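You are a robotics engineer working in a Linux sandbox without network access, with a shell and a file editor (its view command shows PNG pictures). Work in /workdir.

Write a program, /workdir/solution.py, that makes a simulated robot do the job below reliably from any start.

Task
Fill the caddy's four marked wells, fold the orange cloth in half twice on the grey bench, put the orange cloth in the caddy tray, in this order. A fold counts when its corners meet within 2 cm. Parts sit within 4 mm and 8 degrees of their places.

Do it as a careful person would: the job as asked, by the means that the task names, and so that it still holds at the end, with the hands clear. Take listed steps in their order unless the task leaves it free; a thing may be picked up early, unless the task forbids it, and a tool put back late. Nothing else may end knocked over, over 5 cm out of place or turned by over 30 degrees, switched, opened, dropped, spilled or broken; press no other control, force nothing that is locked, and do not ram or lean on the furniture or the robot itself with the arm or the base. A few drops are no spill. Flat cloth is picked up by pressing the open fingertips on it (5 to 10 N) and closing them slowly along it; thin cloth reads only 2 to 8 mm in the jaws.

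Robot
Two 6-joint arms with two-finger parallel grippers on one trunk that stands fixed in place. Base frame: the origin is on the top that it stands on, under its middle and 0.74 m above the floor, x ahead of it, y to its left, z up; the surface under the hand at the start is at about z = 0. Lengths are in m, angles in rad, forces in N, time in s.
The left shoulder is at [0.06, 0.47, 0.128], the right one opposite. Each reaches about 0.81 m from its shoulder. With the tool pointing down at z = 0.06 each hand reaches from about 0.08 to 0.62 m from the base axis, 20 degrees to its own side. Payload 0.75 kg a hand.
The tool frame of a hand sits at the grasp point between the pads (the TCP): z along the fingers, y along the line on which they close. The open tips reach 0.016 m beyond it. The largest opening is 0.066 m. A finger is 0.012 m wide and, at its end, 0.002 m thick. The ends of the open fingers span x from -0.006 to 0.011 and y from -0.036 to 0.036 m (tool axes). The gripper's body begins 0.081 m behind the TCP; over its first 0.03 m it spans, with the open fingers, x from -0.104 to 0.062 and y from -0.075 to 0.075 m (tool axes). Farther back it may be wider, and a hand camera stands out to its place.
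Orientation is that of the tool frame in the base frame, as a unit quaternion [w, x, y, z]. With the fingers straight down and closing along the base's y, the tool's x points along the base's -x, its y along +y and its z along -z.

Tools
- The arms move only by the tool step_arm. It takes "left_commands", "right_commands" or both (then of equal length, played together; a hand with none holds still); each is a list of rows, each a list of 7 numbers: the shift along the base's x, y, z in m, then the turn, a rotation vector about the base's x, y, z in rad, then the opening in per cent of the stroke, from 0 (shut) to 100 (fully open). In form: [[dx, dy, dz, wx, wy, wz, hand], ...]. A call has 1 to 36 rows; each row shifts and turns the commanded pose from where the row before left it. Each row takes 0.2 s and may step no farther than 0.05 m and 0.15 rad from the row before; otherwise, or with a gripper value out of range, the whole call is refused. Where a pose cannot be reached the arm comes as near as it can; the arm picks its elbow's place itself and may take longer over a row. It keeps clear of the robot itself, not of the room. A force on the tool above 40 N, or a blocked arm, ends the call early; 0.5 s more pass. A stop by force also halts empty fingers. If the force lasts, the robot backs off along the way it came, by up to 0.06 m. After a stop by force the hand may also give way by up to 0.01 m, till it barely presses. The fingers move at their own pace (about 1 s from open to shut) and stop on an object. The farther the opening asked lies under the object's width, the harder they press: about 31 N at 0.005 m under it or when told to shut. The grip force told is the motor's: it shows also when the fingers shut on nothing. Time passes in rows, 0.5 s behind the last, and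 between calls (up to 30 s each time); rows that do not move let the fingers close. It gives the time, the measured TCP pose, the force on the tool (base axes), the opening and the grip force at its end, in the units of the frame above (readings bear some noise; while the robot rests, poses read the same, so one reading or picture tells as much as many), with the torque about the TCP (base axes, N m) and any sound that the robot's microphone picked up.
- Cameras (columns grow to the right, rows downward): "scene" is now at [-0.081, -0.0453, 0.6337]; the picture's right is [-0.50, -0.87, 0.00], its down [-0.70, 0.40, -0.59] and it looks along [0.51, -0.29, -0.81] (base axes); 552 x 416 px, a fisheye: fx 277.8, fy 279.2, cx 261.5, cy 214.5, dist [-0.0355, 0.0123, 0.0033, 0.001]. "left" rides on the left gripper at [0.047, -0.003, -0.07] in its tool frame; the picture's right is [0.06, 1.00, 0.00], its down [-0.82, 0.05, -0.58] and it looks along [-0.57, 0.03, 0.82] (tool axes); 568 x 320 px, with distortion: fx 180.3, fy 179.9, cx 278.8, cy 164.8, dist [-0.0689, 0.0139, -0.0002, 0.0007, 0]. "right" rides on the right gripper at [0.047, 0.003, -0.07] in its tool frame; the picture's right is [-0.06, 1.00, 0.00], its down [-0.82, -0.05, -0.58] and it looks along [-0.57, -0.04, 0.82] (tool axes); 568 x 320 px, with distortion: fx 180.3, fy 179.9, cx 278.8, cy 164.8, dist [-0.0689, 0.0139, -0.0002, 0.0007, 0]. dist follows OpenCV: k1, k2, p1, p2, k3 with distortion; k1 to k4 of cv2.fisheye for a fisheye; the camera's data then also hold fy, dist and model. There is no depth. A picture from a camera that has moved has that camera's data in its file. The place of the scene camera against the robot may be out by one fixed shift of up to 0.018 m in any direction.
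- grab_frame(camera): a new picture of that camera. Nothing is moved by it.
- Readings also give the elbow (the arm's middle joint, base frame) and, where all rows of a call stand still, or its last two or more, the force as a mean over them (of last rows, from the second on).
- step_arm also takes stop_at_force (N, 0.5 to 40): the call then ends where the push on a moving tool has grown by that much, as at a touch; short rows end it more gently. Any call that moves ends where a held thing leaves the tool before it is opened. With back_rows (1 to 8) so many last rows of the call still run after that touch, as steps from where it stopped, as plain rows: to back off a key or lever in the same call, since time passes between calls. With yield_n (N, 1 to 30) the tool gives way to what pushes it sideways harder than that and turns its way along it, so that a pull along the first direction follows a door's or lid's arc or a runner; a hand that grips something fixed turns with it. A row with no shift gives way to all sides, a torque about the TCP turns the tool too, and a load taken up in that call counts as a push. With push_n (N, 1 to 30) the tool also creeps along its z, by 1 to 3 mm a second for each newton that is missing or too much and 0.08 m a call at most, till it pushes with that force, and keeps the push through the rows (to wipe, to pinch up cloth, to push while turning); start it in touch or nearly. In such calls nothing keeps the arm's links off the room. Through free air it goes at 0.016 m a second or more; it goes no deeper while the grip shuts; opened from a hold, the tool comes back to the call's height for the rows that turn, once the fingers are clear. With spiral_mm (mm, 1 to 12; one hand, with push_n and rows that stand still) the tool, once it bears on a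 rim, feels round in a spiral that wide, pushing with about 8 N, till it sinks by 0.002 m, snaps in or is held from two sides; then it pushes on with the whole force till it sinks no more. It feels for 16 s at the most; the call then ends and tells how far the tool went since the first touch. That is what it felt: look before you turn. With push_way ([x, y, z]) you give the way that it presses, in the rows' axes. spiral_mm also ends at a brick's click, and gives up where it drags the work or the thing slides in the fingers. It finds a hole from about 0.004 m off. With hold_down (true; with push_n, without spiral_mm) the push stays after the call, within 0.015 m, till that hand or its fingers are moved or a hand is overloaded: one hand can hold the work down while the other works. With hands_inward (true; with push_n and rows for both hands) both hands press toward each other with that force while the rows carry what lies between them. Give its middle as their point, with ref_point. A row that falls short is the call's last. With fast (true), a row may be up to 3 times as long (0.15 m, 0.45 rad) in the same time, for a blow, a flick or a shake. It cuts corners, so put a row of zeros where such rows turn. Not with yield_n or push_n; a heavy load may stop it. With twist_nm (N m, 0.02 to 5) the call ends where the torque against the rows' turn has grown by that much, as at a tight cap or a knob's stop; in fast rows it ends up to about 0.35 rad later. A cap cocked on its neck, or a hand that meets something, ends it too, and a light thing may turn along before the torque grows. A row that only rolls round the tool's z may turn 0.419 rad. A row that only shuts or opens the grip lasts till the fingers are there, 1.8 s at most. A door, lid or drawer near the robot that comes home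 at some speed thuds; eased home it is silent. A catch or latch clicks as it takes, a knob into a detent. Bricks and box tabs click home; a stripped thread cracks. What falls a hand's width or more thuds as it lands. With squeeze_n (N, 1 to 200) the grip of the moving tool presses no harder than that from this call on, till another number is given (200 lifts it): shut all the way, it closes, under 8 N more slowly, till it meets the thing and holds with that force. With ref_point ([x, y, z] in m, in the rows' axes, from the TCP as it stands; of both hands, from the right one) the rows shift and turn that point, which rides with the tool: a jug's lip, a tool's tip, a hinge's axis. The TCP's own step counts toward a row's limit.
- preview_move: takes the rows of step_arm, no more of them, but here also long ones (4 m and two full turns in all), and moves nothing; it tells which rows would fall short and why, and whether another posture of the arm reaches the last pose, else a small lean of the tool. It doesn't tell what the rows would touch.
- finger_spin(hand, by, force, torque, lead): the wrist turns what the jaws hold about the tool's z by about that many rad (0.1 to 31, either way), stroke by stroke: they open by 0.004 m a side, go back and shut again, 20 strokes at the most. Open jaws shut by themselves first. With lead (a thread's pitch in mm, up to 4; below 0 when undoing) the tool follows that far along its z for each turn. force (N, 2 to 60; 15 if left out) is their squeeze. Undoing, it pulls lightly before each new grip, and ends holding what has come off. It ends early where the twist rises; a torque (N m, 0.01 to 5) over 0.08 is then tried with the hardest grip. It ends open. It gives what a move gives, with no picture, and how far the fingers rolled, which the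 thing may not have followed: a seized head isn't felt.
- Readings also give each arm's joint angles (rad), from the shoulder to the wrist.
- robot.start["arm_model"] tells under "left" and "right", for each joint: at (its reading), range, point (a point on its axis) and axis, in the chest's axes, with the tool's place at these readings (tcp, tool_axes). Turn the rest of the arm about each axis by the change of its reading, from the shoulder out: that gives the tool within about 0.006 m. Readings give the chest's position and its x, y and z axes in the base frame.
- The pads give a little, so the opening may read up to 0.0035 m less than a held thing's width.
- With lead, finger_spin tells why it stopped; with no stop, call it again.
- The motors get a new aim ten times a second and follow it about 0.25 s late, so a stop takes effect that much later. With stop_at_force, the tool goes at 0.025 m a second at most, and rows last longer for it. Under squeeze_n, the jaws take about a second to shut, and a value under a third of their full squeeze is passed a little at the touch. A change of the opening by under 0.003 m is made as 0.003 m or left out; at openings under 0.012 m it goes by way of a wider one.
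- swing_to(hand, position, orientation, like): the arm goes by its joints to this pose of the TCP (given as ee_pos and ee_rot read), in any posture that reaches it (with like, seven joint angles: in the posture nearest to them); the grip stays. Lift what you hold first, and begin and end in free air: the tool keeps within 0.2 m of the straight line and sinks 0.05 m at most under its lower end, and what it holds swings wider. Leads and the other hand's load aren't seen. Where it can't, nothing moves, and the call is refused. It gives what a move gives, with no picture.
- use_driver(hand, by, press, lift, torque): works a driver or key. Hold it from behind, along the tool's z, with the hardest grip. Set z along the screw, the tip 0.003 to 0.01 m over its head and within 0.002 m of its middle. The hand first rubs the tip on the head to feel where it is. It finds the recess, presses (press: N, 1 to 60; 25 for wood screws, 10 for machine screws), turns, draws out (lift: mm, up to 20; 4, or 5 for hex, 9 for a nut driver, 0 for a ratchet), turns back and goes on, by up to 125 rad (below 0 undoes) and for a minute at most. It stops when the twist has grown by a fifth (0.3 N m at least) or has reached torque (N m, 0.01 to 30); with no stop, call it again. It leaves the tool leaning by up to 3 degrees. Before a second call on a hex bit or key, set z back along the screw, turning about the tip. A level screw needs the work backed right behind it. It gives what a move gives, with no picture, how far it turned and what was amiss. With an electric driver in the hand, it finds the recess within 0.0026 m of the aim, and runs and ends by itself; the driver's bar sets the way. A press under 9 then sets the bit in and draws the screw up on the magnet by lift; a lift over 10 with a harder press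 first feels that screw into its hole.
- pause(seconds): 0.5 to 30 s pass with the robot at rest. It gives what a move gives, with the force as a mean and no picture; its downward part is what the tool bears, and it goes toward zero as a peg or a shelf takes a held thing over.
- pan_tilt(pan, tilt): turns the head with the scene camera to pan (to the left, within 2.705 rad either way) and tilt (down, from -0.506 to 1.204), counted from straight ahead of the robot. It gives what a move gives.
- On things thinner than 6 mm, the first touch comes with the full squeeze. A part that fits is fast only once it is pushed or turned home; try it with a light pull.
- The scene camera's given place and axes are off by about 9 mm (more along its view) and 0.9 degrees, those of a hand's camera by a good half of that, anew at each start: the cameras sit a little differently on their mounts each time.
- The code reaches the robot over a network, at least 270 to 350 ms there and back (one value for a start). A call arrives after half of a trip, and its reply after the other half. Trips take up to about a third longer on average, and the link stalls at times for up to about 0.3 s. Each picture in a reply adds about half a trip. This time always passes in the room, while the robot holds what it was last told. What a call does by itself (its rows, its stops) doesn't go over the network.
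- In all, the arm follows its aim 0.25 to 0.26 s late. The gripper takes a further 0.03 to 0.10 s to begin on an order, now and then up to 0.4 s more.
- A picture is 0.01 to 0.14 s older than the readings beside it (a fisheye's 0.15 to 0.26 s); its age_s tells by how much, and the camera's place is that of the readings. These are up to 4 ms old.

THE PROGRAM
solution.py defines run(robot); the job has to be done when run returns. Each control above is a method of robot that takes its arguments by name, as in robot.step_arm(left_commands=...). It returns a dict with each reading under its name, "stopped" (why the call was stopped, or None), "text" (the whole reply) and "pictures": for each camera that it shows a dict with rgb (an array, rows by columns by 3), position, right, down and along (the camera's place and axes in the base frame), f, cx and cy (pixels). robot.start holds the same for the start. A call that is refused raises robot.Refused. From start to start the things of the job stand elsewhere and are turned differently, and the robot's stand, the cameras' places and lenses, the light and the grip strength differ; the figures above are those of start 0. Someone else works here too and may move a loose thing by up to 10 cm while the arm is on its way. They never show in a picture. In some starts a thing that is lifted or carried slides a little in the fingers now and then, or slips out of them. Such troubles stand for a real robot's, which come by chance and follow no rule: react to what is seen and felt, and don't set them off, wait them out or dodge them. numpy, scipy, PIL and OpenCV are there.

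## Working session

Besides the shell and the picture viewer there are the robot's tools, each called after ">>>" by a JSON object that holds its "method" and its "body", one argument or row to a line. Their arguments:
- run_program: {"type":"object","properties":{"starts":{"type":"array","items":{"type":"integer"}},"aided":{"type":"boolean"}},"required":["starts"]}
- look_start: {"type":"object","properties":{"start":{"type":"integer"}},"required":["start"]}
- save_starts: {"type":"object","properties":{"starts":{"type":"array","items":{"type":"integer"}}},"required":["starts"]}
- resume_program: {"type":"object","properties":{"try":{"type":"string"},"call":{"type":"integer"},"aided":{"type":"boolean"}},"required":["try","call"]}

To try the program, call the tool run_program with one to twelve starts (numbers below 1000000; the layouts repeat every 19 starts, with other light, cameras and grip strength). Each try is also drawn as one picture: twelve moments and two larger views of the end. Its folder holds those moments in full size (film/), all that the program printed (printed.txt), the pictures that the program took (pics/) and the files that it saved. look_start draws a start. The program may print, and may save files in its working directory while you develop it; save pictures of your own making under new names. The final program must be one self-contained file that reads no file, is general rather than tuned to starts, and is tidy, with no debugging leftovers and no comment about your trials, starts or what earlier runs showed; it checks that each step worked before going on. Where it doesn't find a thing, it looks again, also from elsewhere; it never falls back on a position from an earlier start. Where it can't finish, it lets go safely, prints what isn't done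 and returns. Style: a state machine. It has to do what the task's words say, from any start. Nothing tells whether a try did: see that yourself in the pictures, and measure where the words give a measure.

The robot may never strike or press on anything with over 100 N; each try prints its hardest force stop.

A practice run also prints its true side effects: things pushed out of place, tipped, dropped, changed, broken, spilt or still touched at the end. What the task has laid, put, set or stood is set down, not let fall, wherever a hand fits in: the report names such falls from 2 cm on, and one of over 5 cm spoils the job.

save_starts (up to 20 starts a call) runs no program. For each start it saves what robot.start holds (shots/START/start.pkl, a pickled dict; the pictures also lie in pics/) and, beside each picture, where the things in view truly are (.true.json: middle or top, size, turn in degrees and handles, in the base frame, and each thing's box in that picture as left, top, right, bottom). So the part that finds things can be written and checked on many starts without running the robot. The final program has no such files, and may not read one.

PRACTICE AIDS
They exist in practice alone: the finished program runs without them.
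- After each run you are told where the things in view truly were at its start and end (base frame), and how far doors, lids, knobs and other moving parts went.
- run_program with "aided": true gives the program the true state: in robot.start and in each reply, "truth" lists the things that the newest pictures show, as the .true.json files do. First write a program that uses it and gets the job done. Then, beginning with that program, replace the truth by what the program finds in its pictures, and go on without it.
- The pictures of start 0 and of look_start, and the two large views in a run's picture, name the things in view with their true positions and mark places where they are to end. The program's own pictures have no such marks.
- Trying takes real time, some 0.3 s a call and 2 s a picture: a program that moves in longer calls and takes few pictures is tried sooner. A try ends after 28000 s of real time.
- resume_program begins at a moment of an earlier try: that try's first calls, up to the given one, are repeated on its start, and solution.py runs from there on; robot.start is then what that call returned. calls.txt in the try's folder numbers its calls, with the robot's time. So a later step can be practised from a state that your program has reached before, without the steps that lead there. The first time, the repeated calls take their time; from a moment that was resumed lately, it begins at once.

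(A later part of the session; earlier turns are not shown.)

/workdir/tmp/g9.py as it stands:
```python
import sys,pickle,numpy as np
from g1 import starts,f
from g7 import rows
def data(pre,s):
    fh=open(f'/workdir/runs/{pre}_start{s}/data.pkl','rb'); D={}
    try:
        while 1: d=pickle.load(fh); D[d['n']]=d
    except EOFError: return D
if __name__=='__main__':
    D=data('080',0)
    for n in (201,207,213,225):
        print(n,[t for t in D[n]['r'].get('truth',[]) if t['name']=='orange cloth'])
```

```bash
cd /workdir; cat dev/p5_cloth.py; cat tmp/g7.py; cat tmp/g8.py
```

```text
# ---------------------------------------------------------------- the cloth

SIDE = 0.275                # length of the cloth's edges
INSET = 0.018               # an edge is pinched this far from its end
BITE = 0.035                # the length of cloth that a pinch gathers
JAWS = 0.06                 # the opening at which a pinch begins
END_SPAN = 0.08             # about as far apart the fingertips hold the end of the strip that the first fold makes
PITCH = 0.65                # how far the fingers point back when they let an edge go
VAGUE = 0.05                # a corner with a score this low is no more than a point on an edge

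Corner = namedtuple("Corner", "score tip inward")
Edge = namedtuple("Edge", "flaw left right middle span out")      # its corners as one sees them from outside
Pinch = namedtuple("Pinch", "cost corner axes")


def fit_line(points):
    """The middle of the points, their direction from the first to the last, and how far they stray from it."""
    middle = points.mean(0)
    _, spread, axes = np.linalg.svd(points - middle, full_matrices=False)
    return middle, axes[0] * np.sign(axes[0] @ (points[-1] - points[0])), spread[1] / np.sqrt(len(points))


def crossing(a, along_a, b, along_b):
    return a + along_a * np.cross(b - a, along_b)[2] / (np.cross(along_a, along_b)[2] + 1e-12)


class Outline:
    """The cloth's outline on the bench as one picture shows it, counter-clockwise in even steps."""

    STEP = 0.002

    def __init__(self, view, middle, half, cell):
        self.plan = plan = Plan(middle, half, cell, 0.002)
        orange = np.uint8(plan.lay(view, view.mask("orange", 1.2) & view.free) > 0.5)
        contours = cv2.findContours(orange, cv2.RETR_EXTERNAL, cv2.CHAIN_APPROX_NONE)[0]
        contour = max(contours, key=cv2.contourArea, default=np.zeros((1, 1, 2), np.int32))
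        self.area = cv2.contourArea(contour) * cell ** 2
        if self.area < 3e-4:
            raise Setback("the cloth is not in sight")
        points = gaussian_filter1d(plan.place(contour[::-1, 0]), 1.0, axis=0, mode="wrap")
        length = np.r_[0, np.cumsum(np.linalg.norm(np.diff(points, axis=0), axis=1))]
        steps = np.arange(0, length[-1], self.STEP)
        self.points = np.c_[np.interp(steps, length, points[:, 0]), np.interp(steps, length, points[:, 1]), 0 * steps]
        clear = cv2.erode(np.uint8(view.free), np.ones((7, 7), np.uint8), borderValue=0)
        self.seen = view.holds(clear, view.project(self.points))
        self.seen &= np.abs(self.points - middle)[:, :2].max(1) < half - 3 * cell
        self.middle = level(plan.place(np.argwhere(plan.fill(self.points))[:, ::-1].mean(0)))
        self.view = view  #D

    def arm(self, index, side, length):
        """The outline that leads off a point to one side, as far as it is seen."""
        indices = (index + side * np.arange(2, int(length / self.STEP))) % len(self.points)
        return self.points[indices[np.cumprod(self.seen[indices]) > 0]]

    def corners(self, length=0.045):
        """The outline's tips, in its order; the score is near 1 for a sharp right angle between straight edges."""
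        ahead, behind = (unit(np.roll(self.points, shift, axis=0) - self.points) for shift in (-7, 7))
        bend = np.arctan2(np.cross(-behind, ahead)[:, 2], (-behind * ahead).sum(1))
        corners = []
        for index in np.flatnonzero((bend > 0.6) & (bend == maximum_filter1d(bend, 13, mode="wrap")) & self.seen):
            arms = [self.arm(index, side, length) for side in (1, -1)]
            if min(map(len, arms)) < 6:
                continue
            (a, along_a, stray_a), (b, along_b, stray_b) = map(fit_line, arms)
            tip, angle = crossing(a, along_a, b, along_b), np.arccos(np.clip(along_a @ along_b, -1, 1))
            blunt = np.linalg.norm(tip - self.points[index])
            flaws = np.array([(angle - 1.53) / 0.3, stray_a / 0.002, stray_b / 0.002, blunt / 0.007])
            tip = tip if blunt < 0.006 else self.points[index]
            corners.append(Corner(1 / (1 + flaws @ flaws), tip, unit(along_a + along_b)))
        return corners

    def edge(self, left, right):
        """The outline from one corner to another; the flaw is near 0 for a straight edge between square corners."""
        start, end = (np.linalg.norm(self.points - corner.tip, axis=1).argmin() for corner in (left, right))
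        points = np.roll(self.points, -start, axis=0)[:(end - start) % len(self.points) + 1]
        along = unit(right.tip - left.tip)
        out = np.cross(along, UP)
        bow = np.abs((points - left.tip) @ out).max()
        slants = np.arccos(np.clip([along @ left.inward, -along @ right.inward], -1, 1))
        flaw = (bow / 0.015) ** 2 + (((slants - 0.75) / 0.25) ** 2).sum() + 0.3 * (1 / left.score + 1 / right.score - 2)
        return Edge(flaw, left, right, (left.tip + right.tip) / 2, np.linalg.norm(right.tip - left.tip), out)

    def hems(self, limit=3.5):
        """The edges that seem to be a whole side of the cloth, best first. Ripples shorten an opened cloth's sides."""
        edges = [self.edge(*pair) for pair in permutations(self.corners(), 2)]
        slack = 0.03 if self.area > 0.75 * SIDE ** 2 else 0.018
        edges = [edge._replace(flaw=edge.flaw + max((edge.span - SIDE) / 0.015, (SIDE - edge.span) / slack) ** 2)
                 for edge in edges]
        return sorted((edge for edge in edges if edge.flaw < limit), key=first)

    def stretches(self):
        """The straight parts of the outline that begin at a corner; long ones from good corners first."""
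        edges = []
        for corner, side in product(self.corners(), (1, -1)):
            points = self.arm(np.linalg.norm(self.points - corner.tip, axis=1).argmin(), side, 0.25)
            while len(points) * self.STEP > 0.14 and fit_line(points)[2] > 0.004:
                points = points[:-3]
            if len(points) * self.STEP > 0.14:
                along = fit_line(points)[1]
                edge = self.edge(*(corner, Corner(VAGUE, points[-1], unit(side * np.cross(UP, along) - along)))[::side])
                edges.append(edge._replace(flaw=-corner.score - 3 * edge.span))
        return sorted(edges, key=first)

    def is_folded(self, times):
        """Whether the outline is that of the cloth folded in half once, or twice."""
        spans = np.sort([side.span for side in self.sides()])
        sizes = SIDE / np.array([2, 2, times, times])
        return np.abs(spans / sizes - 1.1).max() < 0.35 and abs(self.area / (sizes[0] * sizes[3]) - 1.02) < 0.25

    def sides(self):
        """The edges of the least rectangle round the outline."""
        tips = np.c_[cv2.boxPoints(cv2.minAreaRect(np.float32(self.points[:, :2]))), np.zeros(4)]
        alongs = unit(np.roll(tips, -1, 0) - tips)
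        corners = [Corner(1.0, *corner) for corner in zip(tips, unit(alongs - np.roll(alongs, 1, 0)))]
        return [self.edge(*pair) for pair in zip(corners, corners[1:] + corners[:1])]


def facing(axes):
    """The way that a hand's camera faces."""
    return unit(np.cross(axes[:, 1], UP))


def sweep_of(plan):
    """The way into the cloth along the line of the jaws."""
    jaws = unit(level(plan.axes[:, 1]))
    return jaws * np.sign(jaws @ plan.corner.inward)


def pinch_at(plan, bite=BITE):
    """The pose with one fingertip on the cloth beside the corner and the other on the bench beyond the edge.

    A leaning finger stands on one end of its tip."""
    toe = TIP + [np.clip(-0.025 * plan.axes[2, 0], -0.005, 0.005), 0, 0]
    return plan.corner.tip + INSET * facing(plan.axes) + (bite - JAWS / 2) * sweep_of(plan) - plan.axes @ toe, plan.axes


def lean_for(span):
    """How far the hands lean apart so that their bodies keep clear of each other, with the fingertips that near."""
    return np.interp(span, (0.07, 0.15, 0.22), (0.66, 0.42, 0.12))


def room_cost(hand, tcp, axes, obstacles):
    """Lower for more room round the open hand and a more natural posture; infinite where it cannot be done."""
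    if not (reachable(hand, tcp, axes, 0.58) and reachable(hand, tcp + 0.03 * UP, axes)):
        return np.inf
    near = np.vstack([obstacles[np.linalg.norm(obstacles[:, :2] - tcp[:2], axis=1) < 0.22], POLE])
    room = clearance(tcp + hand_points(STROKE) @ axes.T, near)
    return 0.3 * spin_of(hand, (tcp, axes)) ** 2 + max(0.0, 0.02 - room) ** 2 / 1e-4 if room > 0.003 else np.inf


def pinches(hand, corner, other, obstacles):
    """The ways to pinch an edge at one end, facing the other, with both fingertips on the bench."""
    plans = []
    for skew, lean in product((0.0, 0.25, -0.25), (0.0, 0.15, -0.15, 0.3, -0.3, 0.45, 0.6)):
        plan = Pinch(0.0, corner, tool_axes(bearing(other.tip - corner.tip) + skew, lean))
        cost = 16 * skew ** 2 + 3 * (lean - 0.1) ** 2 + room_cost(hand, *pinch_at(plan), obstacles)
        plans.append(plan._replace(cost=cost))
    return plans


def pinch_pair(edge, obstacles):
    """Pinches for both hands at an edge's ends, or None."""
    pairs = [(left.cost + right.cost, left, right) for a, b in ((edge.left, edge.right), (edge.right, edge.left))
             if unit(a.tip - b.tip)[1] > -0.15
             for left, right in product(pinches("left", a, b, obstacles), pinches("right", b, a, obstacles))]
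    for cost, *plans in sorted(pairs, key=first):
        if cost < 6 and apart(*map(pinch_at, plans)):
            return dict(zip(HANDS, plans))
    return None


def abreast(middle, along, span, pitch=0.0):
    """The poses of both hands that hold an edge across a direction, their fingertips that far apart.

    The fingers are pitched back against that direction. A hand leans farther aside where its arm would fall short."""
    left, poses, least = np.cross(UP, along) * np.sign(along[0]), {}, lean_for(span)
    for hand, outside in zip(HANDS, (left, -left)):
        for lean in np.linspace(least, min(least + 0.3, 0.7), 7):
            axes = turn(pitch * np.cross(UP, along)) @ tool_axes(bearing(-outside), lean)
            poses[hand] = (middle + span / 2 * outside - axes @ TIP, axes)
            if np.linalg.norm(poses[hand][0] - WRIST_TO_TCP * axes[:, 2] - SHOULDER[hand]) < 0.58:
                break
    return poses


def flip_cost(end, along, obstacles):
    """The cost of folding the strip over from the end that has its middle there."""
    places = [end + 0.005 * along] + [end + (x - end[0]) * along + 0.02 * UP for x in (0.2, 0.39)]
    return 20 * end[1] + sum(room_cost(hand, *pose, obstacles)
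                             for place in places for hand, pose in abreast(place, along, END_SPAN).items())
# fold-1 story with fingertips
import sys,re,numpy as np
from g1 import starts,f
def rows(pre,s):
    out=[]
    for l in open(f'/workdir/runs/{pre}_start{s}/log.txt'):
        n=int(l.split()[0][1:]) if re.match(r'#\d+ ',l) else None
        if n is None: continue
        if re.match(r'#\d+ T ',l):
            c=np.array([[int(v) for v in g.split()] for g in re.findall(r'\[([-\d ]+)\]',l.split('meet')[0])],float); out.append(dict(tag=l.split()[2],c=c,n=n,l=l))
        elif re.match(r'#\d+   tips',l):
            t=np.array([[float(v) for v in g.split(',')] for g in re.findall(r'array\(\[(.*?)\]\)',l)[:2]])*1000
            out[-1]['tips']=t; out[-1]['extra']=l.split(')] ')[-1].strip() if ')] ' in l else ''
        elif re.match(r'#\d+ (PINCH|LOWER|AIM|MISS|SETBACK|VARIANT|== STATE|HOLD)',l): out.append(dict(tag=l.split()[1] if '==' not in l else 'S:'+l.split()[3],c=None,n=n,l=l))
    return out
if __name__=='__main__':
  pre=sys.argv[1]
  for s in sys.argv[2:] or starts(pre):
    L=rows(pre,s)
    for i in [i for i,x in enumerate(L) if x['tag']=='FOLD1']:
        j=max(k for k in range(i) if L[k]['tag']=='hang'); c=L[j]['c']; o=np.argsort(-c[:,2]); up=sorted(o[:2],key=lambda k:-c[k,1]); c=L[i]['c']; lo=sorted(o[2:],key=lambda k:-c[k,1])
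        left=(c[lo[0]]-c[lo[1]])*[1,1,0]; left/=np.linalg.norm(left); sg=-np.sign(c[lo,0].mean()-365); along=np.cross(left,[0,0,1])*sg; R=np.array([along,left,[0,0,1]])
        p=max(k for k in range(j) if L[k]['tag']=='PINCH'); ins=re.findall(r'float64\((.*?)\)',L[p]['l'])
        print('--',s,'sense',int(sg),'PINCH',L[p]['l'].split()[2],[round(1000*float(x)) for x in ins[:2]],ins[2:],'yaw',round(np.degrees(np.arctan2(-left[0],left[1]))))
        k=max(k for k in range(i) if L[k]['tag']=='short'); c0=L[k]['c']
        for x in L[k:i+2]:
            if x['c'] is not None and x['tag'] in('short','high','down','opened','free','ironed','low','FOLD1','FOLD1p'):
                c=x['c']; t=x.get('tips')
                print('  %3d %-6s'%(x['n'],x['tag']),'up-lo',f(R@(c[up[0]]-c[lo[0]])),f(R@(c[up[1]]-c[lo[1]])),'lo moved',f(R@(c[lo[0]]-c0[lo[0]])),f(R@(c[lo[1]]-c0[lo[1]])), ('tip-lo '+f(R@(t[0]-c[lo[0]]))+f(R@(t[1]-c[lo[1]]))) if t is not None and x['tag']!='opened' else '')
            elif x['tag'] in('AIM','MISS'): print('      ',re.sub(r'array|\s+',' ',x['l'].split(' ',1)[1]))
            elif x['tag']=='LOWER': print('       LOWER',x['l'].split()[2],re.findall(r'float64\((\d\.\d+)\)',x['l']),[re.sub(r'\s+','',g) for g in re.findall(r'\(\d, array\((\[.*?\])',x['l'])])
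# fold-2 story: corners relative to a0 (lower, near end), x along the strip, y left
import sys,re,numpy as np
from g1 import starts,f
from g7 import rows
pre=sys.argv[1]
for s in sys.argv[2:] or starts(pre):
    L=rows(pre,s); I=[i for i,x in enumerate(L) if x['tag']=='FOLD2']; 
    for i in I:
        j=max(k for k in range(i) if L[k]['tag']=='hang'); c=L[j]['c']; o=np.argsort(-c[:,2]); b,a=o[:2],o[2:]
        k=max(k for k in range(i) if L[k]['tag']=='before'); c=L[k]['c']; a0,a1=sorted(a,key=lambda n:c[n,0]); b0,b1=sorted(b,key=lambda n:c[n,0])
        al=(c[a1]-c[a0])*[1,1,0]; al/=np.linalg.norm(al); R=np.array([al,np.cross([0,0,1],al),[0,0,1]])
        v=[x['l'].split()[-1] for x in L[k:i] if x['tag']=='VARIANT']; p=[x['l'] for x in L[k:i] if x['tag']=='PINCH'][0]
        print('--',s,'variant',v,'PINCH',p.split()[2],[round(1000*float(x)) for x in re.findall(r'float64\((.*?)\)',p)[:2]],'before b0-a0',f(R@(c[b0]-c[a0])),'b1-a1',f(R@(c[b1]-c[a1])))
        c0=None
        for x in L[k:i+1]:
            if x['c'] is not None and x['tag'] in('over','high','down','free','ironed'):
                c=x['c']; t=x.get('tips'); c0=c if c0 is None else c0; R=np.diag([-1,1,1.]) if 0 else np.eye(3)
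                print('  %3d %-6s'%(x['n'],x['tag']),'b0',f(c[b0]-c[a0]),'a1',f(c[a1]-c[a0]),'b1',f(c[b1]-c[a0]),'a0 moved',f(c[a0]-c0[a0]),('tip '+f(t[0]-c[a0])) if t is not None else '')
```

```bash
cd /workdir/tmp; python g7.py 081 2>&1 | cut -c1-200
```

```text
-- 0 sense 1 PINCH 227 [22, 21] ['0.94', '0.87'] yaw 10
  185 short  up-lo (123 -52 106) (145 -42 111) lo moved (  0   0   0) (  0   0   0) tip-lo (122 -65  92)(147 -30  94)
       LOWER 2 ['0.89', '0.71'] ['[3,-4,6]', '[-10,5,1]']
       AIM [303. 59. 0.] 179 
  188 high   up-lo (105 -27  73) ( 96  -8  77) lo moved (-17   6   0) ( 10  -1   0) tip-lo (108 -41  61)(102   4  61)
       LOWER 2 ['0.84', '0.82'] ['[2,-2,6]', '[-3,0,1]']
       AIM [297. 62. 0.] -177 
  191 high   up-lo ( 64 -12  38) ( 56   5  46) lo moved (-30   9   0) ( 17   0   0) tip-lo ( 71 -27  30)( 64  20  34)
       LOWER 2 ['0.85', '0.93'] ['[-2,-1,6]', '[3,-4,1]']
       AIM [293. 65. 0.] -175 
  195 down   up-lo ( 43  -6  20) ( 27  10  31) lo moved (-44  14   0) ( 20   4   0) tip-lo ( 52 -21  12)( 34  25  18)
  197 free   up-lo ( 32  -1   2) ( 13   8  15) lo moved (-46  13   0) ( 21   5   0) 
  202 opened up-lo ( 32  -1   3) ( 11   7   3) lo moved (-40  15  -1) ( 24   4   0) 
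  204 ironed up-lo ( 33  -2   2) ( 14   9   4) lo moved (-46  14  -1) ( 18   0   0) 
  204 FOLD1  up-lo ( 33  -2   2) ( 14   9   4) lo moved (-46  14  -1) ( 18   0   0) 
-- 1 sense 1 PINCH 228 [17, 17] ['0.42', '0.94'] yaw 5
  176 short  up-lo (144 -21 121) (137 -15  91) lo moved (  0   0   0) (  0   0   0) tip-lo (139 -31  97)(137   0  93)
       LOWER 2 ['0.95', '0.68'] ['[-14,-10,1]', '[10,-4,11]']
       AIM [300. 98. 0.] 175 
  179 high   up-lo (117  -9  85) ( 85  -1  40) lo moved ( -6   1   0) (  3   1   1) tip-lo (117 -22  64)( 87  12  38)
       LOWER 2 ['0.95', '0.75'] ['[-7,-6,1]', '[3,0,11]']
       AIM [298. 95. 0.] -180 
  182 high   up-lo ( 73   1  54) ( 54   8  28) lo moved (-12   5   0) (  7   3  -1) tip-lo ( 75 -18  36)( 57  18  25)
       LOWER 1 ['0.95', '0.68'] ['[-24,-3,1]', '[-3,4,10]']
       AIM [309. 95. 0.] -180 
  186 down   up-lo ( 59   3  34) ( 38   9  14) lo moved (-12   5   0) (  7   3  -2) tip-lo ( 59 -16  15)( 41  18  11)
  188 free   up-lo ( 77   0  23) ( 31  19   8) lo moved (-13   5   0) (  6   4  -3) 
  193 opened up-lo ( 39  19   0) (-18  26  -1) lo moved ( -9   7   0) ( 10   3  -5) 
  195 ironed up-lo ( 38  22   0) (-19  28  -1) lo moved (-14   6   0) (  6   1  -5) 
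  195 FOLD1  up-lo ( 38  22   0) (-19  28  -1) lo moved (-14   6   0) (  6   1  -5) 
-- 3 sense 1 PINCH 229 [7, 25] ['0.88', '0.38'] yaw 17
  196 short  up-lo (155 -39  96) ( 93 -40  77) lo moved (  0   0   0) (  0   0   0) tip-lo (154 -41  99)( 96 -18  80)
       LOWER 2 ['0.91', '0.2'] ['[4,10,1]', '[7,1,11]']
       AIM [305. 126. 0.] -166 
  199 high   up-lo (107  -8  63) ( 94  -4  79) lo moved (-13   8   0) (  0   1   0) tip-lo (107 -10  65)( 93  14  69)
       LOWER 2 ['0.94', '0.25'] ['[-2,7,1]', '[2,12,11]']
       AIM [302. 124. 0.] -164 
  202 high   up-lo ( 64  -7  36) ( 53   8  21) lo moved (-13   8   0) (  0   1   0) tip-lo ( 65  -9  39)( 58  16   6)
       LOWER 1 ['0.94', '0.33'] ['[-14,16,1]', '[-10,21,11]']
       AIM [314. 115. 0.] -164 
  206 down   up-lo ( 43 -14   9) ( 32  -2  19) lo moved (-13   7   0) (  0   1   0) tip-lo ( 45 -16  12)( 39   5   6)
  208 free   up-lo ( 45  -1  11) ( 37  -2  34) lo moved (-15   8   0) (  0   1   0) 
  213 opened up-lo ( 19   4   9) (-19   4   6) lo moved (-10   8   0) (  0   0   0) 
  215 ironed up-lo ( 24   4  15) (-19   3   5) lo moved (-16   9   0) ( -3   1   1) 
  215 FOLD1  up-lo ( 24   4  15) (-19   3   5) lo moved (-16   9   0) ( -3   1   1) 
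-- 5 sense 1 PINCH 233 [20, 16] ['0.22', '0.89'] yaw 17
  280 short  up-lo (127 -23 102) ( 85   5  99) lo moved (  0   0   0) (  0   0   0) tip-lo (124 -34  91)( 88   7  95)
       LOWER 2 ['0.87', '0.88'] ['[4,2,6]', '[9,-2,1]']
       AIM [328. 80. 0.] -171 
  283 high   up-lo (102 -14  68) ( 78  11  67) lo moved (-10   4   0) (  9   0   0) tip-lo (105 -28  59)( 82  10  59)
       LOWER 2 ['0.86', '0.91'] ['[2,4,6]', '[5,2,1]']
       AIM [330. 80. 0.] -166 
  286 high   up-lo ( 65  -8  41) ( 45  18  41) lo moved (-20   7   0) ( 17   3   0) tip-lo ( 72 -26  37)( 54  12  33)
       LOWER 1 ['0.86', '0.94'] ['[-21,5,6]', '[-2,8,1]']
       AIM [343. 79. 0.] -166 
  289 down   up-lo ( 49  -7  16) ( 27  18  24) lo moved (-20   7   0) ( 17   3   0) tip-lo ( 55 -24  11)( 36  12  16)
  291 free   up-lo ( 43  -3  -3) ( 21  23  15) lo moved (-21   7   0) ( 14   3   0) 
  296 opened up-lo ( 40  -7  -4) ( 21  23  14) lo moved (-15   9   0) ( 14   3   0) 
  298 ironed up-lo ( 33  -1  -3) ( 22  25  15) lo moved (-22  10   0) (  9   2   0) 
  298 FOLD1  up-lo ( 33  -1  -3) ( 22  25  15) lo moved (-22  10   0) (  9   2   0) 
-- 8 sense 1 PINCH 247 [20, 3] ['0.9', '0.94'] yaw 7
  215 short  up-lo (152  -3 103) (128 -13  89) lo moved (  0   0   0) (  0   0   0) tip-lo (150 -23 100)(129 -15  89)
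       LOWER 2 ['0.61', '0.28'] ['[-5,-7,1]', '[19,-11,1]']
       AIM [289. 113. 0.] 178 
  218 high   up-lo (110  11  68) ( 78   0  62) lo moved ( -3   0   0) (  1  -1   0) tip-lo (107 -10  66)( 80  -2  63)
       LOWER 2 ['0.76', '0.2'] ['[-3,-7,1]', '[0,2,1]']
       AIM [297. 105. 0.] -176 
  221 high   up-lo ( 70  14  41) ( 63   2  32) lo moved ( -5   2   0) (  1  -3   0) tip-lo ( 69  -9  40)( 66   0  35)
       LOWER 0 ['0.76', '0.2'] ['[-5,-6,1]', '[0,1,1]']
       AIM [297. 105. 0.] -176 
  226 down   up-lo ( 53  16  14) ( 32  10  16) lo moved (-16   4   0) (  1  -8   0) tip-lo ( 51  -7  12)( 37   9  19)
  228 free   up-lo ( 38  11   1) ( 25  12   2) lo moved (-16   3   0) (  1 -10   0) 
  233 opened up-lo ( 38   9   0) ( 23  13   1) lo moved (-12   4   0) (  5 -11   0) 
  235 ironed up-lo ( 37   9   1) ( 24  13   2) lo moved (-16   5   0) ( -3 -13   0) 
  235 FOLD1  up-lo ( 37   9   1) ( 24  13   2) lo moved (-16   5   0) ( -3 -13   0) 
-- 10 sense 1 PINCH 217 [21, 22] ['0.84', '0.93'] yaw 11
  209 short  up-lo (109 -56  90) (116 -51  83) lo moved (  0   0   0) (  0   0   0) tip-lo (109 -65  92)(131 -31  96)
       LOWER 2 ['0.89', '0.27'] ['[9,-6,6]', '[17,-21,1]']
       AIM [300. 199. 0.] 174 
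  212 high   up-lo (111 -28  60) ( 60 -11  60) lo moved (-25   9   0) ( 14   0   0) tip-lo (109 -36  60)( 72  10  72)
       LOWER 2 ['0.92', '0.35'] ['[5,-4,6]', '[15,-10,1]']
       AIM [297. 196. 0.] -177 
  215 high   up-lo ( 78 -14  26) ( 41  -5  30) lo moved (-51  17   0) ( 24   7   0) tip-lo ( 87 -17  29)( 47  20  38)
       LOWER 1 ['0.92', '0.26'] ['[-34,-5,6]', '[12,-6,1]']
       AIM [309. 200. 0.] -177 
  219 down   up-lo ( 60 -11   5) ( 22  -2   6) lo moved (-52  17   0) ( 25   7   0) tip-lo ( 71 -16  10)( 29  23  14)
  221 free   up-lo ( 48  -7  -3) ( 22  -4   4) lo moved (-53  16   0) ( 19  10   0) 
  226 opened up-lo ( 37 -18  -4) ( 15  -1   6) lo moved (-46  20   0) ( 22   8   0) 
  228 ironed up-lo ( 36 -16  -3) ( 20   1   5) lo moved (-50  19   0) ( 15   2   0) 
  228 FOLD1  up-lo ( 36 -16  -3) ( 20   1   5) lo moved (-50  19   0) ( 15   2   0) 
-- 11 sense 1 PINCH 221 [17, 21] ['0.94', '0.83'] yaw -2
  224 short  up-lo (157  10 100) (160  14  94) lo moved (  0   0   0) (  0   0   0) tip-lo (153 -11  98)(152  30  94)
       LOWER 2 ['0.74', '0.8'] ['[3,8,3]', '[10,10,1]']
       AIM [279. 109. 0.] 178 
  227 high   up-lo ( 98   0  68) ( 96   7  74) lo moved (  2   0  -1) ( -4  -1   0) tip-lo ( 95 -19  63)( 92  19  64)
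       LOWER 2 ['0.78', '0.85'] ['[0,4,2]', '[0,10,1]']
       AIM [284. 111. 0.] 178 
  230 high   up-lo ( 65  -2  42) ( 63   6  47) lo moved (  2   0  -1) ( -4  -1   0) tip-lo ( 66 -17  36)( 68  17  37)
       LOWER 2 ['0.83', '0.88'] ['[-2,0,2]', '[-9,10,1]']
       AIM [289. 113. 0.] 180 
  234 down   up-lo ( 37  -1  18) ( 42  12  23) lo moved (  2   0  -1) ( -6  -1   0) tip-lo ( 38 -15  13)( 48  23  15)
  236 free   up-lo ( 26  -1  17) ( 23  10  18) lo moved ( -1   0  -1) (-11  -1   0) 
  241 opened up-lo (  8  -2   8) ( 14   7  12) lo moved (  2   1  -2) ( -6  -2   0) 
  243 ironed up-lo ( 13  -2  15) ( 15   6  12) lo moved ( -5  -2  -2) (-13  -5   0) 
  243 FOLD1  up-lo ( 13  -2  15) ( 15   6  12) lo moved ( -5  -2  -2) (-13  -5   0) 
-- 12 sense 1 PINCH 226 [20, 23] ['0.72', '0.77'] yaw 9
  222 short  up-lo (141 -38 103) (135 -21  81) lo moved (  0   0   0) (  0   0   0) tip-lo (142 -48  91)(149  -6  94)
       LOWER 2 ['0.67', '0.68'] ['[-10,-27,6]', '[12,-11,1]']
       AIM [291. 185. 0.] 176 
  225 high   up-lo (116  -9  70) ( 74  14  71) lo moved (-14   3   0) (  9   1   0) tip-lo (118 -25  61)( 86  29  77)
       LOWER 1 ['0.78', '0.68'] ['[-5,-19,6]', '[41,-3,1]']
       AIM [272. 179. 0.] 176 
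  228 high   up-lo ( 66   6  31) ( 22  19  27) lo moved (-18   5   0) ( 12   2   0) tip-lo ( 70 -21  28)( 30  32  28)
       LOWER 0 ['0.78', '0.68'] ['[-10,-18,6]', '[43,-1,1]']
       AIM [272. 179. 0.] 176 
  233 down   up-lo ( 41   9  13) ( -5  23  18) lo moved (-20  10  -1) ( 13   4   0) tip-lo ( 44 -20  11)(  3  36  19)
  235 free   up-lo ( 31  16  -1) (-22  28   0) lo moved (-23   8   0) ( 13   4   0) 
  240 opened up-lo ( 34  11  -5) (-31  26   0) lo moved (-17  10   0) ( 20   6   0) 
  242 ironed up-lo ( 33  13  -5) (-33  24   0) lo moved (-23  11   0) ( 19   5   0) 
  242 FOLD1  up-lo ( 33  13  -5) (-33  24   0) lo moved (-23  11   0) ( 19   5   0) 
-- 15 sense 1 PINCH 228 [19, 20] ['0.64', '0.92'] yaw 21
  192 short  up-lo (139 -67 108) (130 -60  81) lo moved (  0   0   0) (  0   0   0) tip-lo (133 -80  92)(133 -52  80)
       LOWER 2 ['0.93', '0.19'] ['[-7,-9,3]', '[4,-5,16]']
       AIM [295. 68. 0.] 180 
  195 high   up-lo (120 -28  80) ( 79 -16  49) lo moved (-18   8   0) ( 15  -2   0) tip-lo (118 -44  66)( 82  -7  48)
       LOWER 2 ['0.9', '0.18'] ['[-6,-7,3]', '[6,-7,16]']
       AIM [291. 70. 0.] -173 
  198 high   up-lo ( 81  -4  46) ( 46  -2  19) lo moved (-37  16   0) ( 31   2   0) tip-lo ( 87 -27  37)( 48   8  19)
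       LOWER 0 ['0.9', '0.18'] ['[-26,-6,3]', '[18,2,16]']
       AIM [291. 70. 0.] -173 
  201 down   up-lo ( 61   1  25) ( 16   3   1) lo moved (-43  19   0) ( 34   4   0) tip-lo ( 67 -23  16)( 19  13   0)
  203 free   up-lo ( 53   9  11) (  4   8 -11) lo moved (-45  20   0) ( 34   5   0) 
  208 opened up-lo ( 49   9  11) ( -2  17 -11) lo moved (-41  20   0) ( 39   4   0) 
  210 ironed up-lo ( 51  11  12) ( -1  15 -10) lo moved (-47  24   0) ( 36   8  -1) 
  210 FOLD1  up-lo ( 51  11  12) ( -1  15 -10) lo moved (-47  24   0) ( 36   8  -1) 
-- 18 sense 1 PINCH 221 [20, 21] ['0.83', '0.8'] yaw 9
  200 short  up-lo (141 -28  97) (139 -29  99) lo moved (  0   0   0) (  0   0   0) tip-lo (147 -49  95)(146  -8  98)
       LOWER 2 ['0.92', '0.85'] ['[-2,7,4]', '[-8,-2,1]']
       AIM [296. 7. 0.] -177 
  203 high   up-lo (105  -9  59) ( 94 -11  62) lo moved (-12   3   0) (  8   1   0) tip-lo (110 -31  62)(100  13  64)
       LOWER 2 ['0.92', '0.88'] ['[0,8,4]', '[-3,-4,1]']
       AIM [290. 9. 0.] -173 
  206 high   up-lo ( 68   0  31) ( 59  -7  31) lo moved (-21   7   0) ( 15   4   0) tip-lo ( 69 -26  37)( 58  22  34)
       LOWER 0 ['0.92', '0.88'] ['[-10,10,4]', '[3,0,1]']
       AIM [290. 9. 0.] -173 
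  211 down   up-lo ( 44   2   5) ( 32  -6  14) lo moved (-23   8   0) ( 15   5   0) tip-lo ( 44 -24  11)( 32  22  16)
  213 free   up-lo ( 43   3  -3) ( 15   3   6) lo moved (-27  10   1) ( 12   7   0) 
  218 opened up-lo ( 50   0  -3) ( 11   5   5) lo moved (-22  12   1) ( 15   7   0) 
  220 ironed up-lo ( 49   1  -2) ( 11   8   4) lo moved (-26  12   0) ( 11   4   0) 
  220 FOLD1  up-lo ( 49   1  -2) ( 11   8   4) lo moved (-26  12   0) ( 11   4   0) 
```

```bash
cd /workdir; for s in 0 10 15 18; do echo "== $s"; awk '/STATE lay_half/{f=1} f' runs/081_start$s/log.txt | grep -E "T (hang|short|high|down|free|FOLD1)|tips|AIM|lane" | head -16 | sed -E 's/array//g; s/ +/ /g' | cut -c1-170; done
```

```text
== 0
#184 T hang 0.15 0.307 [196 -88 305] [219 -65 39] [206 198 65] [193 160 307] meet []
#185 T short 0.6 0.112 [440 -93 112] [290 -76 1] [310 195 6] [440 164 112] meet []
#185 tips [([0.4415, 0.1512, 0.0983]), ([ 0.4395, -0.0812, 0.0947])]
#187 AIM [303. 59. 0.] 179
#188 T high 0.6 0.079 [396 -67 78] [300 -75 1] [292 198 6] [400 189 79] meet []
#188 tips [([0.4049, 0.1758, 0.067 ]), ([ 0.4 , -0.0538, 0.0624])]
#190 AIM [297. 62. 0.] -177
#191 T high 0.55 0.048 [361 -59 47] [307 -73 1] [279 199 6] [344 198 44] meet []
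#191 tips [([0.3539, 0.1842, 0.0364]), ([ 0.3664, -0.0429, 0.035 ])]
#193 AIM [293. 65. 0.] -175
#195 T down 0.52 0.032 [334 -55 32] [309 -69 1] [264 201 6] [307 202 26] meet [42, 47]
#195 tips [([0.3189, 0.189 , 0.0184]), ([ 0.3387, -0.0388, 0.0194])] [0.0022, 0.0019]
#197 T free 0.54 0.018 [322 -58 16] [310 -68 1] [263 200 6] [295 204 8] meet [21, 32]
#201 tips [([0.3415, 0.1902, 0.0023]), ([ 0.3612, -0.0452, 0.0016])] [np.float64(0.106), np.float64(0.11)]
#202 tips [([0.323 , 0.1884, 0.0049]), ([ 0.3422, -0.0462, 0.0045])] [np.float64(0.117), np.float64(0.114)]
#204 T FOLD1 0.55 0.014 [320 -62 5] [308 -73 1] [262 201 5] [295 205 7] meet [16, 33]
== 10
#208 T hang 0.12 0.309 [189 26 276] [198 70 44] [211 330 78] [192 279 291] meet []
#209 T short 0.57 0.114 [428 25 84] [305 53 1] [321 317 6] [439 282 96] meet []
#209 tips [([0.4399, 0.273 , 0.098 ]), ([0.4395, 0.0468, 0.0973])]
#211 AIM [300. 199. 0.] 174
#212 T high 0.55 0.084 [380 56 61] [319 56 1] [295 321 6] [409 314 66] meet []
#212 tips [([0.4088, 0.3059, 0.0658]), ([0.3883, 0.0789, 0.0733])]
#214 AIM [297. 196. 0.] -177
#215 T high 0.55 0.048 [368 67 31] [327 64 1] [268 324 6] [347 325 32] meet [50]
#215 tips [([0.3564, 0.3235, 0.0347]), ([0.3697, 0.0929, 0.0392])]
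#217 AIM [309. 200. 0.] -177
#219 T down 0.51 0.028 [350 67 7] [328 65 1] [267 324 6] [328 324 11] meet [22, 61]
#219 tips [([0.3396, 0.322 , 0.0161]), ([0.3522, 0.0928, 0.0147])] [0.0027, 0.0022]
#221 T free 0.54 0.021 [344 66 5] [322 66 1] [266 323 6] [314 325 3] meet [22, 48]
#225 tips [([0.3613, 0.3301, 0.004 ]), ([0.3744, 0.089 , 0.0113])] [np.float64(0.113), np.float64(0.119)]
#226 tips [([0.3421, 0.33 , 0.0055]), ([0.355 , 0.0886, 0.014 ])] [np.float64(0.113), np.float64(0.108)]
#228 T FOLD1 0.55 0.015 [338 63 6] [319 58 1] [268 326 6] [306 317 3] meet [20, 39]
== 15
#191 T hang 0.13 0.312 [184 193 44] [206 -66 44] [196 -76 291] [189 170 307] meet []
#192 T short 0.61 0.116 [288 191 3] [298 -70 16] [441 -80 97] [442 177 111] meet []
#192 tips [([0.4407, 0.1631, 0.0951]), ([ 0.4411, -0.0714, 0.0956])]
#194 AIM [295. 68. 0.] 180
#195 T high 0.57 0.088 [268 192 3] [313 -66 16] [393 -53 65] [390 208 83] meet []
#195 tips [([0.3941, 0.1923, 0.0689]), ([ 0.3923, -0.044 , 0.0642])]
#197 AIM [291. 70. 0.] -173
#198 T high 0.57 0.051 [248 193 3] [326 -57 16] [370 -43 35] [325 218 49] meet [49]
#198 tips [([0.3389, 0.1983, 0.0403]), ([ 0.3682, -0.033 , 0.0349])]
#200 AIM [291. 70. 0.] -173
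#201 T down 0.54 0.03 [241 194 3] [328 -54 16] [342 -45 17] [298 216 28] meet [16, 66]
#201 tips [([0.312 , 0.1963, 0.019 ]), ([ 0.3408, -0.0351, 0.0159])] [0.0027, 0.0019]
#203 T free 0.54 0.018 [239 194 3] [328 -53 16] [329 -44 5] [285 221 14] meet [14, 54]
#207 tips [([0.3348, 0.2008, 0.0004]), ([ 0.3637, -0.0375, 0.0011])] [np.float64(0.107), np.float64(0.109)]
#208 tips [([0.3151, 0.198 , 0.0036]), ([ 0.3449, -0.0402, 0.0036])] [np.float64(0.12), np.float64(0.114)]
#210 T FOLD1 0.55 0.015 [236 197 3] [329 -50 15] [323 -36 5] [280 225 15] meet [18, 53]
== 18
#199 T hang 0.1 0.305 [ 191 -132 293] [ 209 -118 47] [204 142 40] [185 137 292] meet []
#200 T short 0.59 0.112 [ 436 -133 100] [ 294 -127 1] [287 146 4] [431 141 101] meet []
#200 tips [([0.4403, 0.1218, 0.0987]), ([ 0.4399, -0.1116, 0.0988])]
#202 AIM [296. 7. 0.] -177
#203 T high 0.6 0.076 [ 397 -121 63] [ 302 -125 1] [275 147 4] [380 155 63] meet []
#203 tips [([0.3889, 0.1343, 0.0656]), ([ 0.3982, -0.0964, 0.0652])]
#205 AIM [290. 9. 0.] -173
#206 T high 0.56 0.049 [ 367 -118 32] [ 308 -121 1] [265 149 4] [332 160 35] meet [66]
#206 tips [([0.3369, 0.1345, 0.0412]), ([ 0.3618, -0.0897, 0.035 ])]
#208 AIM [290. 9. 0.] -173
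#211 T down 0.52 0.027 [ 341 -121 15] [ 308 -120 1] [263 150 4] [306 159 9] meet [35, 44]
#211 tips [([0.3106, 0.1333, 0.0154]), ([ 0.3361, -0.093 , 0.0173])] [0.0022, 0.0022]
#213 T free 0.53 0.016 [ 319 -113 7] [ 305 -118 1] [259 152 5] [301 162 2] meet [16, 43]
#217 tips [([0.334 , 0.1416, 0.0024]), ([ 0.3611, -0.1015, 0.0019])] [np.float64(0.118), np.float64(0.112)]
#218 tips [([0.3156, 0.1382, 0.005 ]), ([ 0.3412, -0.1042, 0.0048])] [np.float64(0.11), np.float64(0.111)]
#220 T FOLD1 0.54 0.016 [ 314 -111 5] [ 304 -121 1] [259 154 4] [307 163 2] meet [14, 48]
```

```bash
cd /workdir/tmp; python g8.py 081 2>&1 | cut -c1-170
```

```text
-- 0 variant [] PINCH 93 [22, 22] before b0-a0 (  6 -14   8) b1-a1 ( -1 -33   2)
  237 over   b0 ( -2 -22  25) a1 (136  26 -108) b1 (139  -7 -106) a0 moved (  0   0   0) tip (  2 -17  -3)
  240 high   b0 (  8 -21  24) a1 ( 70  12 -60) b1 ( 73 -21 -58) a0 moved ( 66  14 -48) tip (  3 -17  -4)
  243 high   b0 ( 16 -20  21) a1 ( 66   5 -30) b1 ( 69 -28 -28) a0 moved ( 70  21 -78) tip (  2 -17  -3)
  246 down   b0 ( 16 -19  20) a1 ( 41   4 -13) b1 ( 44 -29 -12) a0 moved ( 95  22 -95) tip (  1 -17  -3)
  248 free   b0 ( 26 -14 -10) a1 ( 35  -1 -14) b1 ( 39 -34 -16) a0 moved (101  27 -94) 
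  256 ironed b0 ( 16 -19  -9) a1 ( 24  -5 -11) b1 ( 29 -39 -12) a0 moved (109  32 -98) 
-- 1 variant [] PINCH 75 [23, 23] before b0-a0 ( 29  18  -1) b1-a1 ( 21 -38   0)
  228 over   b0 ( -2  20  10) a1 (128  32 -107) b1 (155  -3 -107) a0 moved (  0   0   0) tip (  0 -16  -2)
  231 high   b0 (  4  19  10) a1 ( 53  33 -69) b1 ( 79  -2 -69) a0 moved ( 76  -1 -38) tip ( -5 -14  -8)
  234 high   b0 (  8  20   4) a1 ( 34  37 -42) b1 ( 60   1 -42) a0 moved ( 95  -5 -65) tip ( -4 -15 -11)
  237 down   b0 (  7  21   4) a1 ( 14  36 -27) b1 ( 41   0 -27) a0 moved (115  -4 -80) tip ( -5 -14 -11)
  239 free   b0 ( -3  21 -14) a1 (  2  30 -20) b1 ( 31  -3 -20) a0 moved (126   4 -87) 
  246 ironed b0 (-15  19 -10) a1 ( -9  28 -15) b1 ( 19  -7 -15) a0 moved (138   2 -92) 
-- 5 variant [] PINCH 69 [23, 23] before b0-a0 ( 31 -21  22) b1-a1 (  0 -33  -3)
  331 over   b0 (  5 -21  18) a1 (147   6 -97) b1 (148 -27 -100) a0 moved (  0   0   0) tip (  2 -20   2)
  334 high   b0 (  1 -23  16) a1 ( 84   9 -57) b1 ( 84 -24 -60) a0 moved ( 65  -3 -40) tip ( -6 -17   0)
  337 high   b0 (  8 -24  12) a1 ( 54  15 -27) b1 ( 54 -18 -30) a0 moved ( 95  -9 -70) tip ( -3 -18  -2)
  342 down   b0 (  8 -24  12) a1 ( 37  16  -7) b1 ( 36 -17 -10) a0 moved (122 -13 -90) tip ( -4 -19  -2)
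  344 free   b0 ( 24 -26  -8) a1 ( 43  18 -11) b1 ( 47 -15 -15) a0 moved (122 -14 -86) 
  351 ironed b0 (  0 -21 -11) a1 ( 19  24 -10) b1 ( 24  -9 -14) a0 moved (144 -25 -88) 
-- 8 variant [] PINCH 81 [20, 28] before b0-a0 ( 14 -24   2) b1-a1 ( 10 -38   1)
  268 over   b0 (  2 -19   8) a1 (128  37 -104) b1 (142   0 -103) a0 moved (  0   0   0) tip (  2 -13   2)
  271 high   b0 (  1 -19   9) a1 ( 74  27 -62) b1 ( 87 -10 -62) a0 moved ( 56  10 -42) tip (  0 -12   1)
  274 high   b0 (  7 -18   7) a1 ( 50  40 -30) b1 ( 63   3 -30) a0 moved ( 80  -3 -74) tip (  3 -11   0)
  277 down   b0 (  7 -18   7) a1 ( 29  41 -15) b1 ( 42   5 -15) a0 moved (109  -5 -89) tip (  4 -11  -1)
  279 free   b0 ( 17 -15 -11) a1 (  7  51 -29) b1 ( 21  17 -29) a0 moved (131 -14 -75) 
  286 ironed b0 (  4 -25   2) a1 (-12  42 -14) b1 (  5   0 -14) a0 moved (145  -3 -90) 
-- 10 variant [] PINCH 66 [24, 22] before b0-a0 (  1 -19   5) b1-a1 (-12 -36  -3)
  260 over   b0 (  6  -6 -11) a1 (125  62 -104) b1 (120  25 -107) a0 moved (  0   0   0) tip (  2 -10  -4)
  263 high   b0 (  1  -6 -21) a1 ( 67  47 -57) b1 ( 62  10 -60) a0 moved ( 58  15 -47) tip (  5 -13  -1)
  266 high   b0 ( 27  -2  -7) a1 ( 57  31 -23) b1 ( 52  -6 -26) a0 moved ( 68  32 -81) tip (  7 -13   3)
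  269 down   b0 ( 23  -2   4) a1 ( 41  30  -6) b1 ( 37  -7 -11) a0 moved ( 93  42 -97) tip (  7 -14   3)
  271 free   b0 ( 40  -9   4) a1 ( 45  24  -7) b1 ( 42 -13 -11) a0 moved ( 98  54 -97) 
  278 ironed b0 ( 37  -7   7) a1 ( 40  24  -5) b1 ( 41 -16  -9) a0 moved ( 97  55 -99) 
-- 11 variant [] PINCH 81 [24, 23] before b0-a0 (  4 -14  11) b1-a1 ( -1 -14  14)
  275 over   b0 (  2 -15  12) a1 (147  22 -100) b1 (148   8 -86) a0 moved (  0   0   0) tip (  8 -22   3)
  278 high   b0 (  9 -13   7) a1 (109  13 -60) b1 (109  -1 -46) a0 moved ( 39   9 -40) tip ( 12 -21   0)
  281 high   b0 ( 12 -12   3) a1 ( 59  30 -34) b1 ( 60  17 -21) a0 moved ( 87  -8 -66) tip ( 14 -20  -4)
  284 down   b0 ( 12 -12   3) a1 ( 40  25 -18) b1 ( 41  15  -7) a0 moved (113  -4 -83) tip ( 14 -21  -3)
  286 free   b0 ( 19  -6 -17) a1 ( 29  24 -26) b1 ( 31  13 -13) a0 moved (133  -3 -74) 
  293 ironed b0 (  5  -9  -8) a1 ( 16  19 -16) b1 ( 16  10  -4) a0 moved (147   0 -85) 
-- 12 variant [] PINCH 102 [18, 21] before b0-a0 (-19  77   6) b1-a1 (  3 -34  -3)
  439 over   b0 ( 14  73  62) a1 (129  85 -50) b1 (147  58 -55) a0 moved (  0   0   0) tip ( 11  64  50)
  442 high   b0 ( 42  74  64) a1 (121  87  -8) b1 (140  60 -12) a0 moved (  8  -2 -42) tip ( 32  68  50)
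  445 high   b0 ( 60  72  37) a1 (113  87  -5) b1 (131  60  -9) a0 moved ( 16  -2 -45) tip ( 45  67  22)
  449 down   b0 ( 62  82  15) a1 ( 86 104 -11) b1 (108  79 -15) a0 moved ( 42  -8 -40) tip ( 46  76   0)
  451 free   b0 ( 88  71  32) a1 ( 78 109  -8) b1 (102  82 -13) a0 moved ( 48  -9 -42) 
  459 ironed b0 (108  55  28) a1 ( 83 107  -5) b1 (107  86 -12) a0 moved ( 44 -14 -43) 
-- 15 variant [] PINCH 74 [24, 21] before b0-a0 ( 16   1 -10) b1-a1 ( 12 -52  12)
  243 over   b0 (  1   7   8) a1 (106  73 -124) b1 (130  25 -110) a0 moved (  0   0   0) tip ( -3  -4 -17)
  246 high   b0 (  3   7   7) a1 ( 55  81 -78) b1 ( 78  33 -64) a0 moved ( 51  -8 -46) tip ( -8  -5 -18)
  249 high   b0 (  5   7   5) a1 ( 15  79 -45) b1 ( 38  32 -32) a0 moved ( 91  -6 -79) tip (-15  -5 -18)
  252 down   b0 (  5   8   5) a1 ( -1  80 -31) b1 ( 24  34 -18) a0 moved (105  -6 -93) tip (-16  -4 -18)
  254 free   b0 (  7   8 -15) a1 (-20  75 -19) b1 (  6  29  -6) a0 moved (124  -1 -105) 
  261 ironed b0 ( -1   4  -2) a1 (-35  76  -3) b1 ( -9  29  11) a0 moved (137  -3 -121) 
-- 15 variant [] PINCH 84 [24, 20] before b0-a0 ( 20  -8  15) b1-a1 ( 22 -38   0)
  570 over   b0 (  5 -11  13) a1 (126  19 -111) b1 (150 -17 -111) a0 moved (  0   0   0) tip (  2 -22  -4)
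  573 high   b0 (  7 -12  10) a1 ( 65  33 -67) b1 ( 89  -3 -67) a0 moved ( 61 -14 -44) tip ( -4 -21  -7)
  576 high   b0 ( 10 -11   7) a1 ( 37  35 -40) b1 ( 61  -1 -40) a0 moved ( 89 -16 -71) tip ( -5 -19  -9)
  579 down   b0 (  9 -11   6) a1 ( 14  36 -25) b1 ( 41   1 -25) a0 moved (111 -15 -86) tip ( -5 -20 -10)
  581 free   b0 ( 14  -6 -21) a1 (  5  34 -26) b1 ( 32  -1 -26) a0 moved (120 -13 -85) 
  588 ironed b0 (  2  -6 -15) a1 (-10  34 -19) b1 ( 18  -1 -19) a0 moved (133 -15 -92) 
-- 18 variant [] PINCH 86 [22, 22] before b0-a0 (  8 -13   4) b1-a1 (  2 -48  -2)
  253 over   b0 ( -1  -7  26) a1 (145  16 -99) b1 (148 -31 -101) a0 moved (  0   0   0) tip ( -2 -10   7)
  256 high   b0 (  6  -7  25) a1 (105   5 -54) b1 (107 -42 -57) a0 moved ( 42  11 -44) tip ( -1  -9   3)
  259 high   b0 ( 17  -6  20) a1 ( 69   5 -26) b1 ( 71 -42 -29) a0 moved ( 78  11 -72) tip (  0  -8   0)
  263 down   b0 ( 15 -10  19) a1 ( 54  15 -13) b1 ( 53 -32 -15) a0 moved (100  -6 -85) tip ( -1  -9  -1)
  265 free   b0 ( 29 -16  -8) a1 ( 54   5 -10) b1 ( 53 -42 -12) a0 moved ( 99   4 -88) 
  272 ironed b0 ( 16 -22  -7) a1 ( 41   0  -8) b1 ( 41 -48 -10) a0 moved (109  12 -90) 
```

```bash
cd /workdir/tmp; cat g10.py; python g10.py 081 2>&1 | cut -c1-200 | head -90
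```

```text
import sys,pickle,numpy as np
from g1 import starts,f
from g7 import rows
from g9 import data
for pre in sys.argv[1:]:
  for s in starts(pre):
    L=rows(pre,s); D=None
    for i in [i for i,x in enumerate(L) if x['tag']=='FOLD1']:
        D=D or data(pre,s)
        j=max(k for k in range(i) if L[k]['tag']=='hang'); c=L[j]['c']; o=np.argsort(-c[:,2]); up=sorted(o[:2],key=lambda k:-c[k,1]); c=L[i]['c']; lo=sorted(o[2:],key=lambda k:-c[k,1])
        left=(c[lo[0]]-c[lo[1]])*[1,1,0]; left/=np.linalg.norm(left); sg=-np.sign(c[lo,0].mean()-365); along=np.cross(left,[0,0,1])*sg
        k=max(k for k in range(i) if L[k]['tag']=='short'); out=[]
        xs=[x for x in L[k:i+3] if x['c'] is not None and x['tag'] in('short','high','down','FOLD1','FOLD1p')]
        for x in xs:
            t=[t for t in D[x['n']]['r'].get('truth',[]) if t['name']=='orange cloth']
            if not t: continue
            t=t[0]; q=np.array(t['corners'])*1000; c=x['c']; q=q[np.argsort(-(q@along))[:2]]; q=q[np.argsort(-q[:,1])]
            ln=[(q[m]-c[lo[m]])@along for m in (0,1)]; cen=(np.array(t['centre'])*1000-c[lo].mean(0))@along
            tp=x.get('tips'); 
            out.append('%s %d,%d c%d z%d'%(x['tag'][:2],*ln,cen,1000*t['centre'][2])+(' t%d/%d'%((tp.mean(0)-c[lo].mean(0))@along,tp[:,2].mean()) if tp is not None else '')+(' u%d,%d'%tuple((c[up[m]]-c[lo[m]])@along for m in (0,1)) if x['tag'][0]=='F' else ''))
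        print(pre,s,' | '.join(out))
081 0 sh 136,155 c101 z29 t134/96 | hi 149,158 c95 z18 t104/64 | hi 147,148 c82 z10 t67/35 | do 138,135 c74 z7 t43/18 | FO 150,138 c75 z3 u33,13
081 1 sh 143,140 c100 z36 t137/100 | hi 161,132 c89 z19 t101/57 | hi 150,120 c76 z12 t65/35 | do 150,120 c71 z7 t50/17 | FO 151,122 c67 z3 u37,-18
081 3 sh 157,93 c82 z35 t124/95 | hi 157,126 c76 z25 t99/73 | hi 146,116 c60 z10 t61/28 | do 135,116 c57 z8 t41/15 | FO 137,116 c53 z5 u24,-19
081 5 sh 140,115 c90 z37 t106/96 | hi 151,130 c87 z23 t93/62 | hi 147,119 c74 z15 t62/38 | do 136,116 c67 z8 t45/16 | FO 146,124 c72 z5 u33,22
081 8 sh 157,138 c103 z33 t139/95 | hi 161,133 c87 z21 t93/65 | hi 150,120 c76 z12 t67/38 | do 143,124 c71 z6 t43/16 | FO 142,130 c70 z4 u37,23
081 10 sh 122,143 c92 z33 t119/97 | hi 146,138 c87 z24 t90/69 | hi 144,137 c78 z12 t67/36 | do 137,128 c71 z6 t49/15 | FO 148,137 c75 z3 u35,19
081 11 sh 156,157 c107 z29 t152/97 | hi 146,146 c88 z19 t93/65 | hi 134,142 c78 z11 t66/38 | do 134,132 c70 z5 t43/15 | FO 138,137 c71 z3 u13,14
081 12 sh 146,164 c105 z29 t145/95 | hi 158,142 c91 z21 t101/72 | hi 147,122 c72 z9 t50/31 | do 133,112 c60 z7 t23/18 | FO 137,114 c59 z3 u33,-32
081 15 sh 146,139 c97 z27 t133/95 | hi 164,124 c86 z18 t100/66 | hi 163,125 c80 z10 t67/37 | do 150,121 c71 z5 t42/17 | FO 151,122 c72 z3 u51,0
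081 18 sh 155,156 c106 z29 t146/98 | hi 164,151 c96 z18 t104/65 | hi 151,146 c82 z10 t63/38 | do 141,134 c72 z5 t38/16 | FO 149,137 c74 z3 u48,11
```

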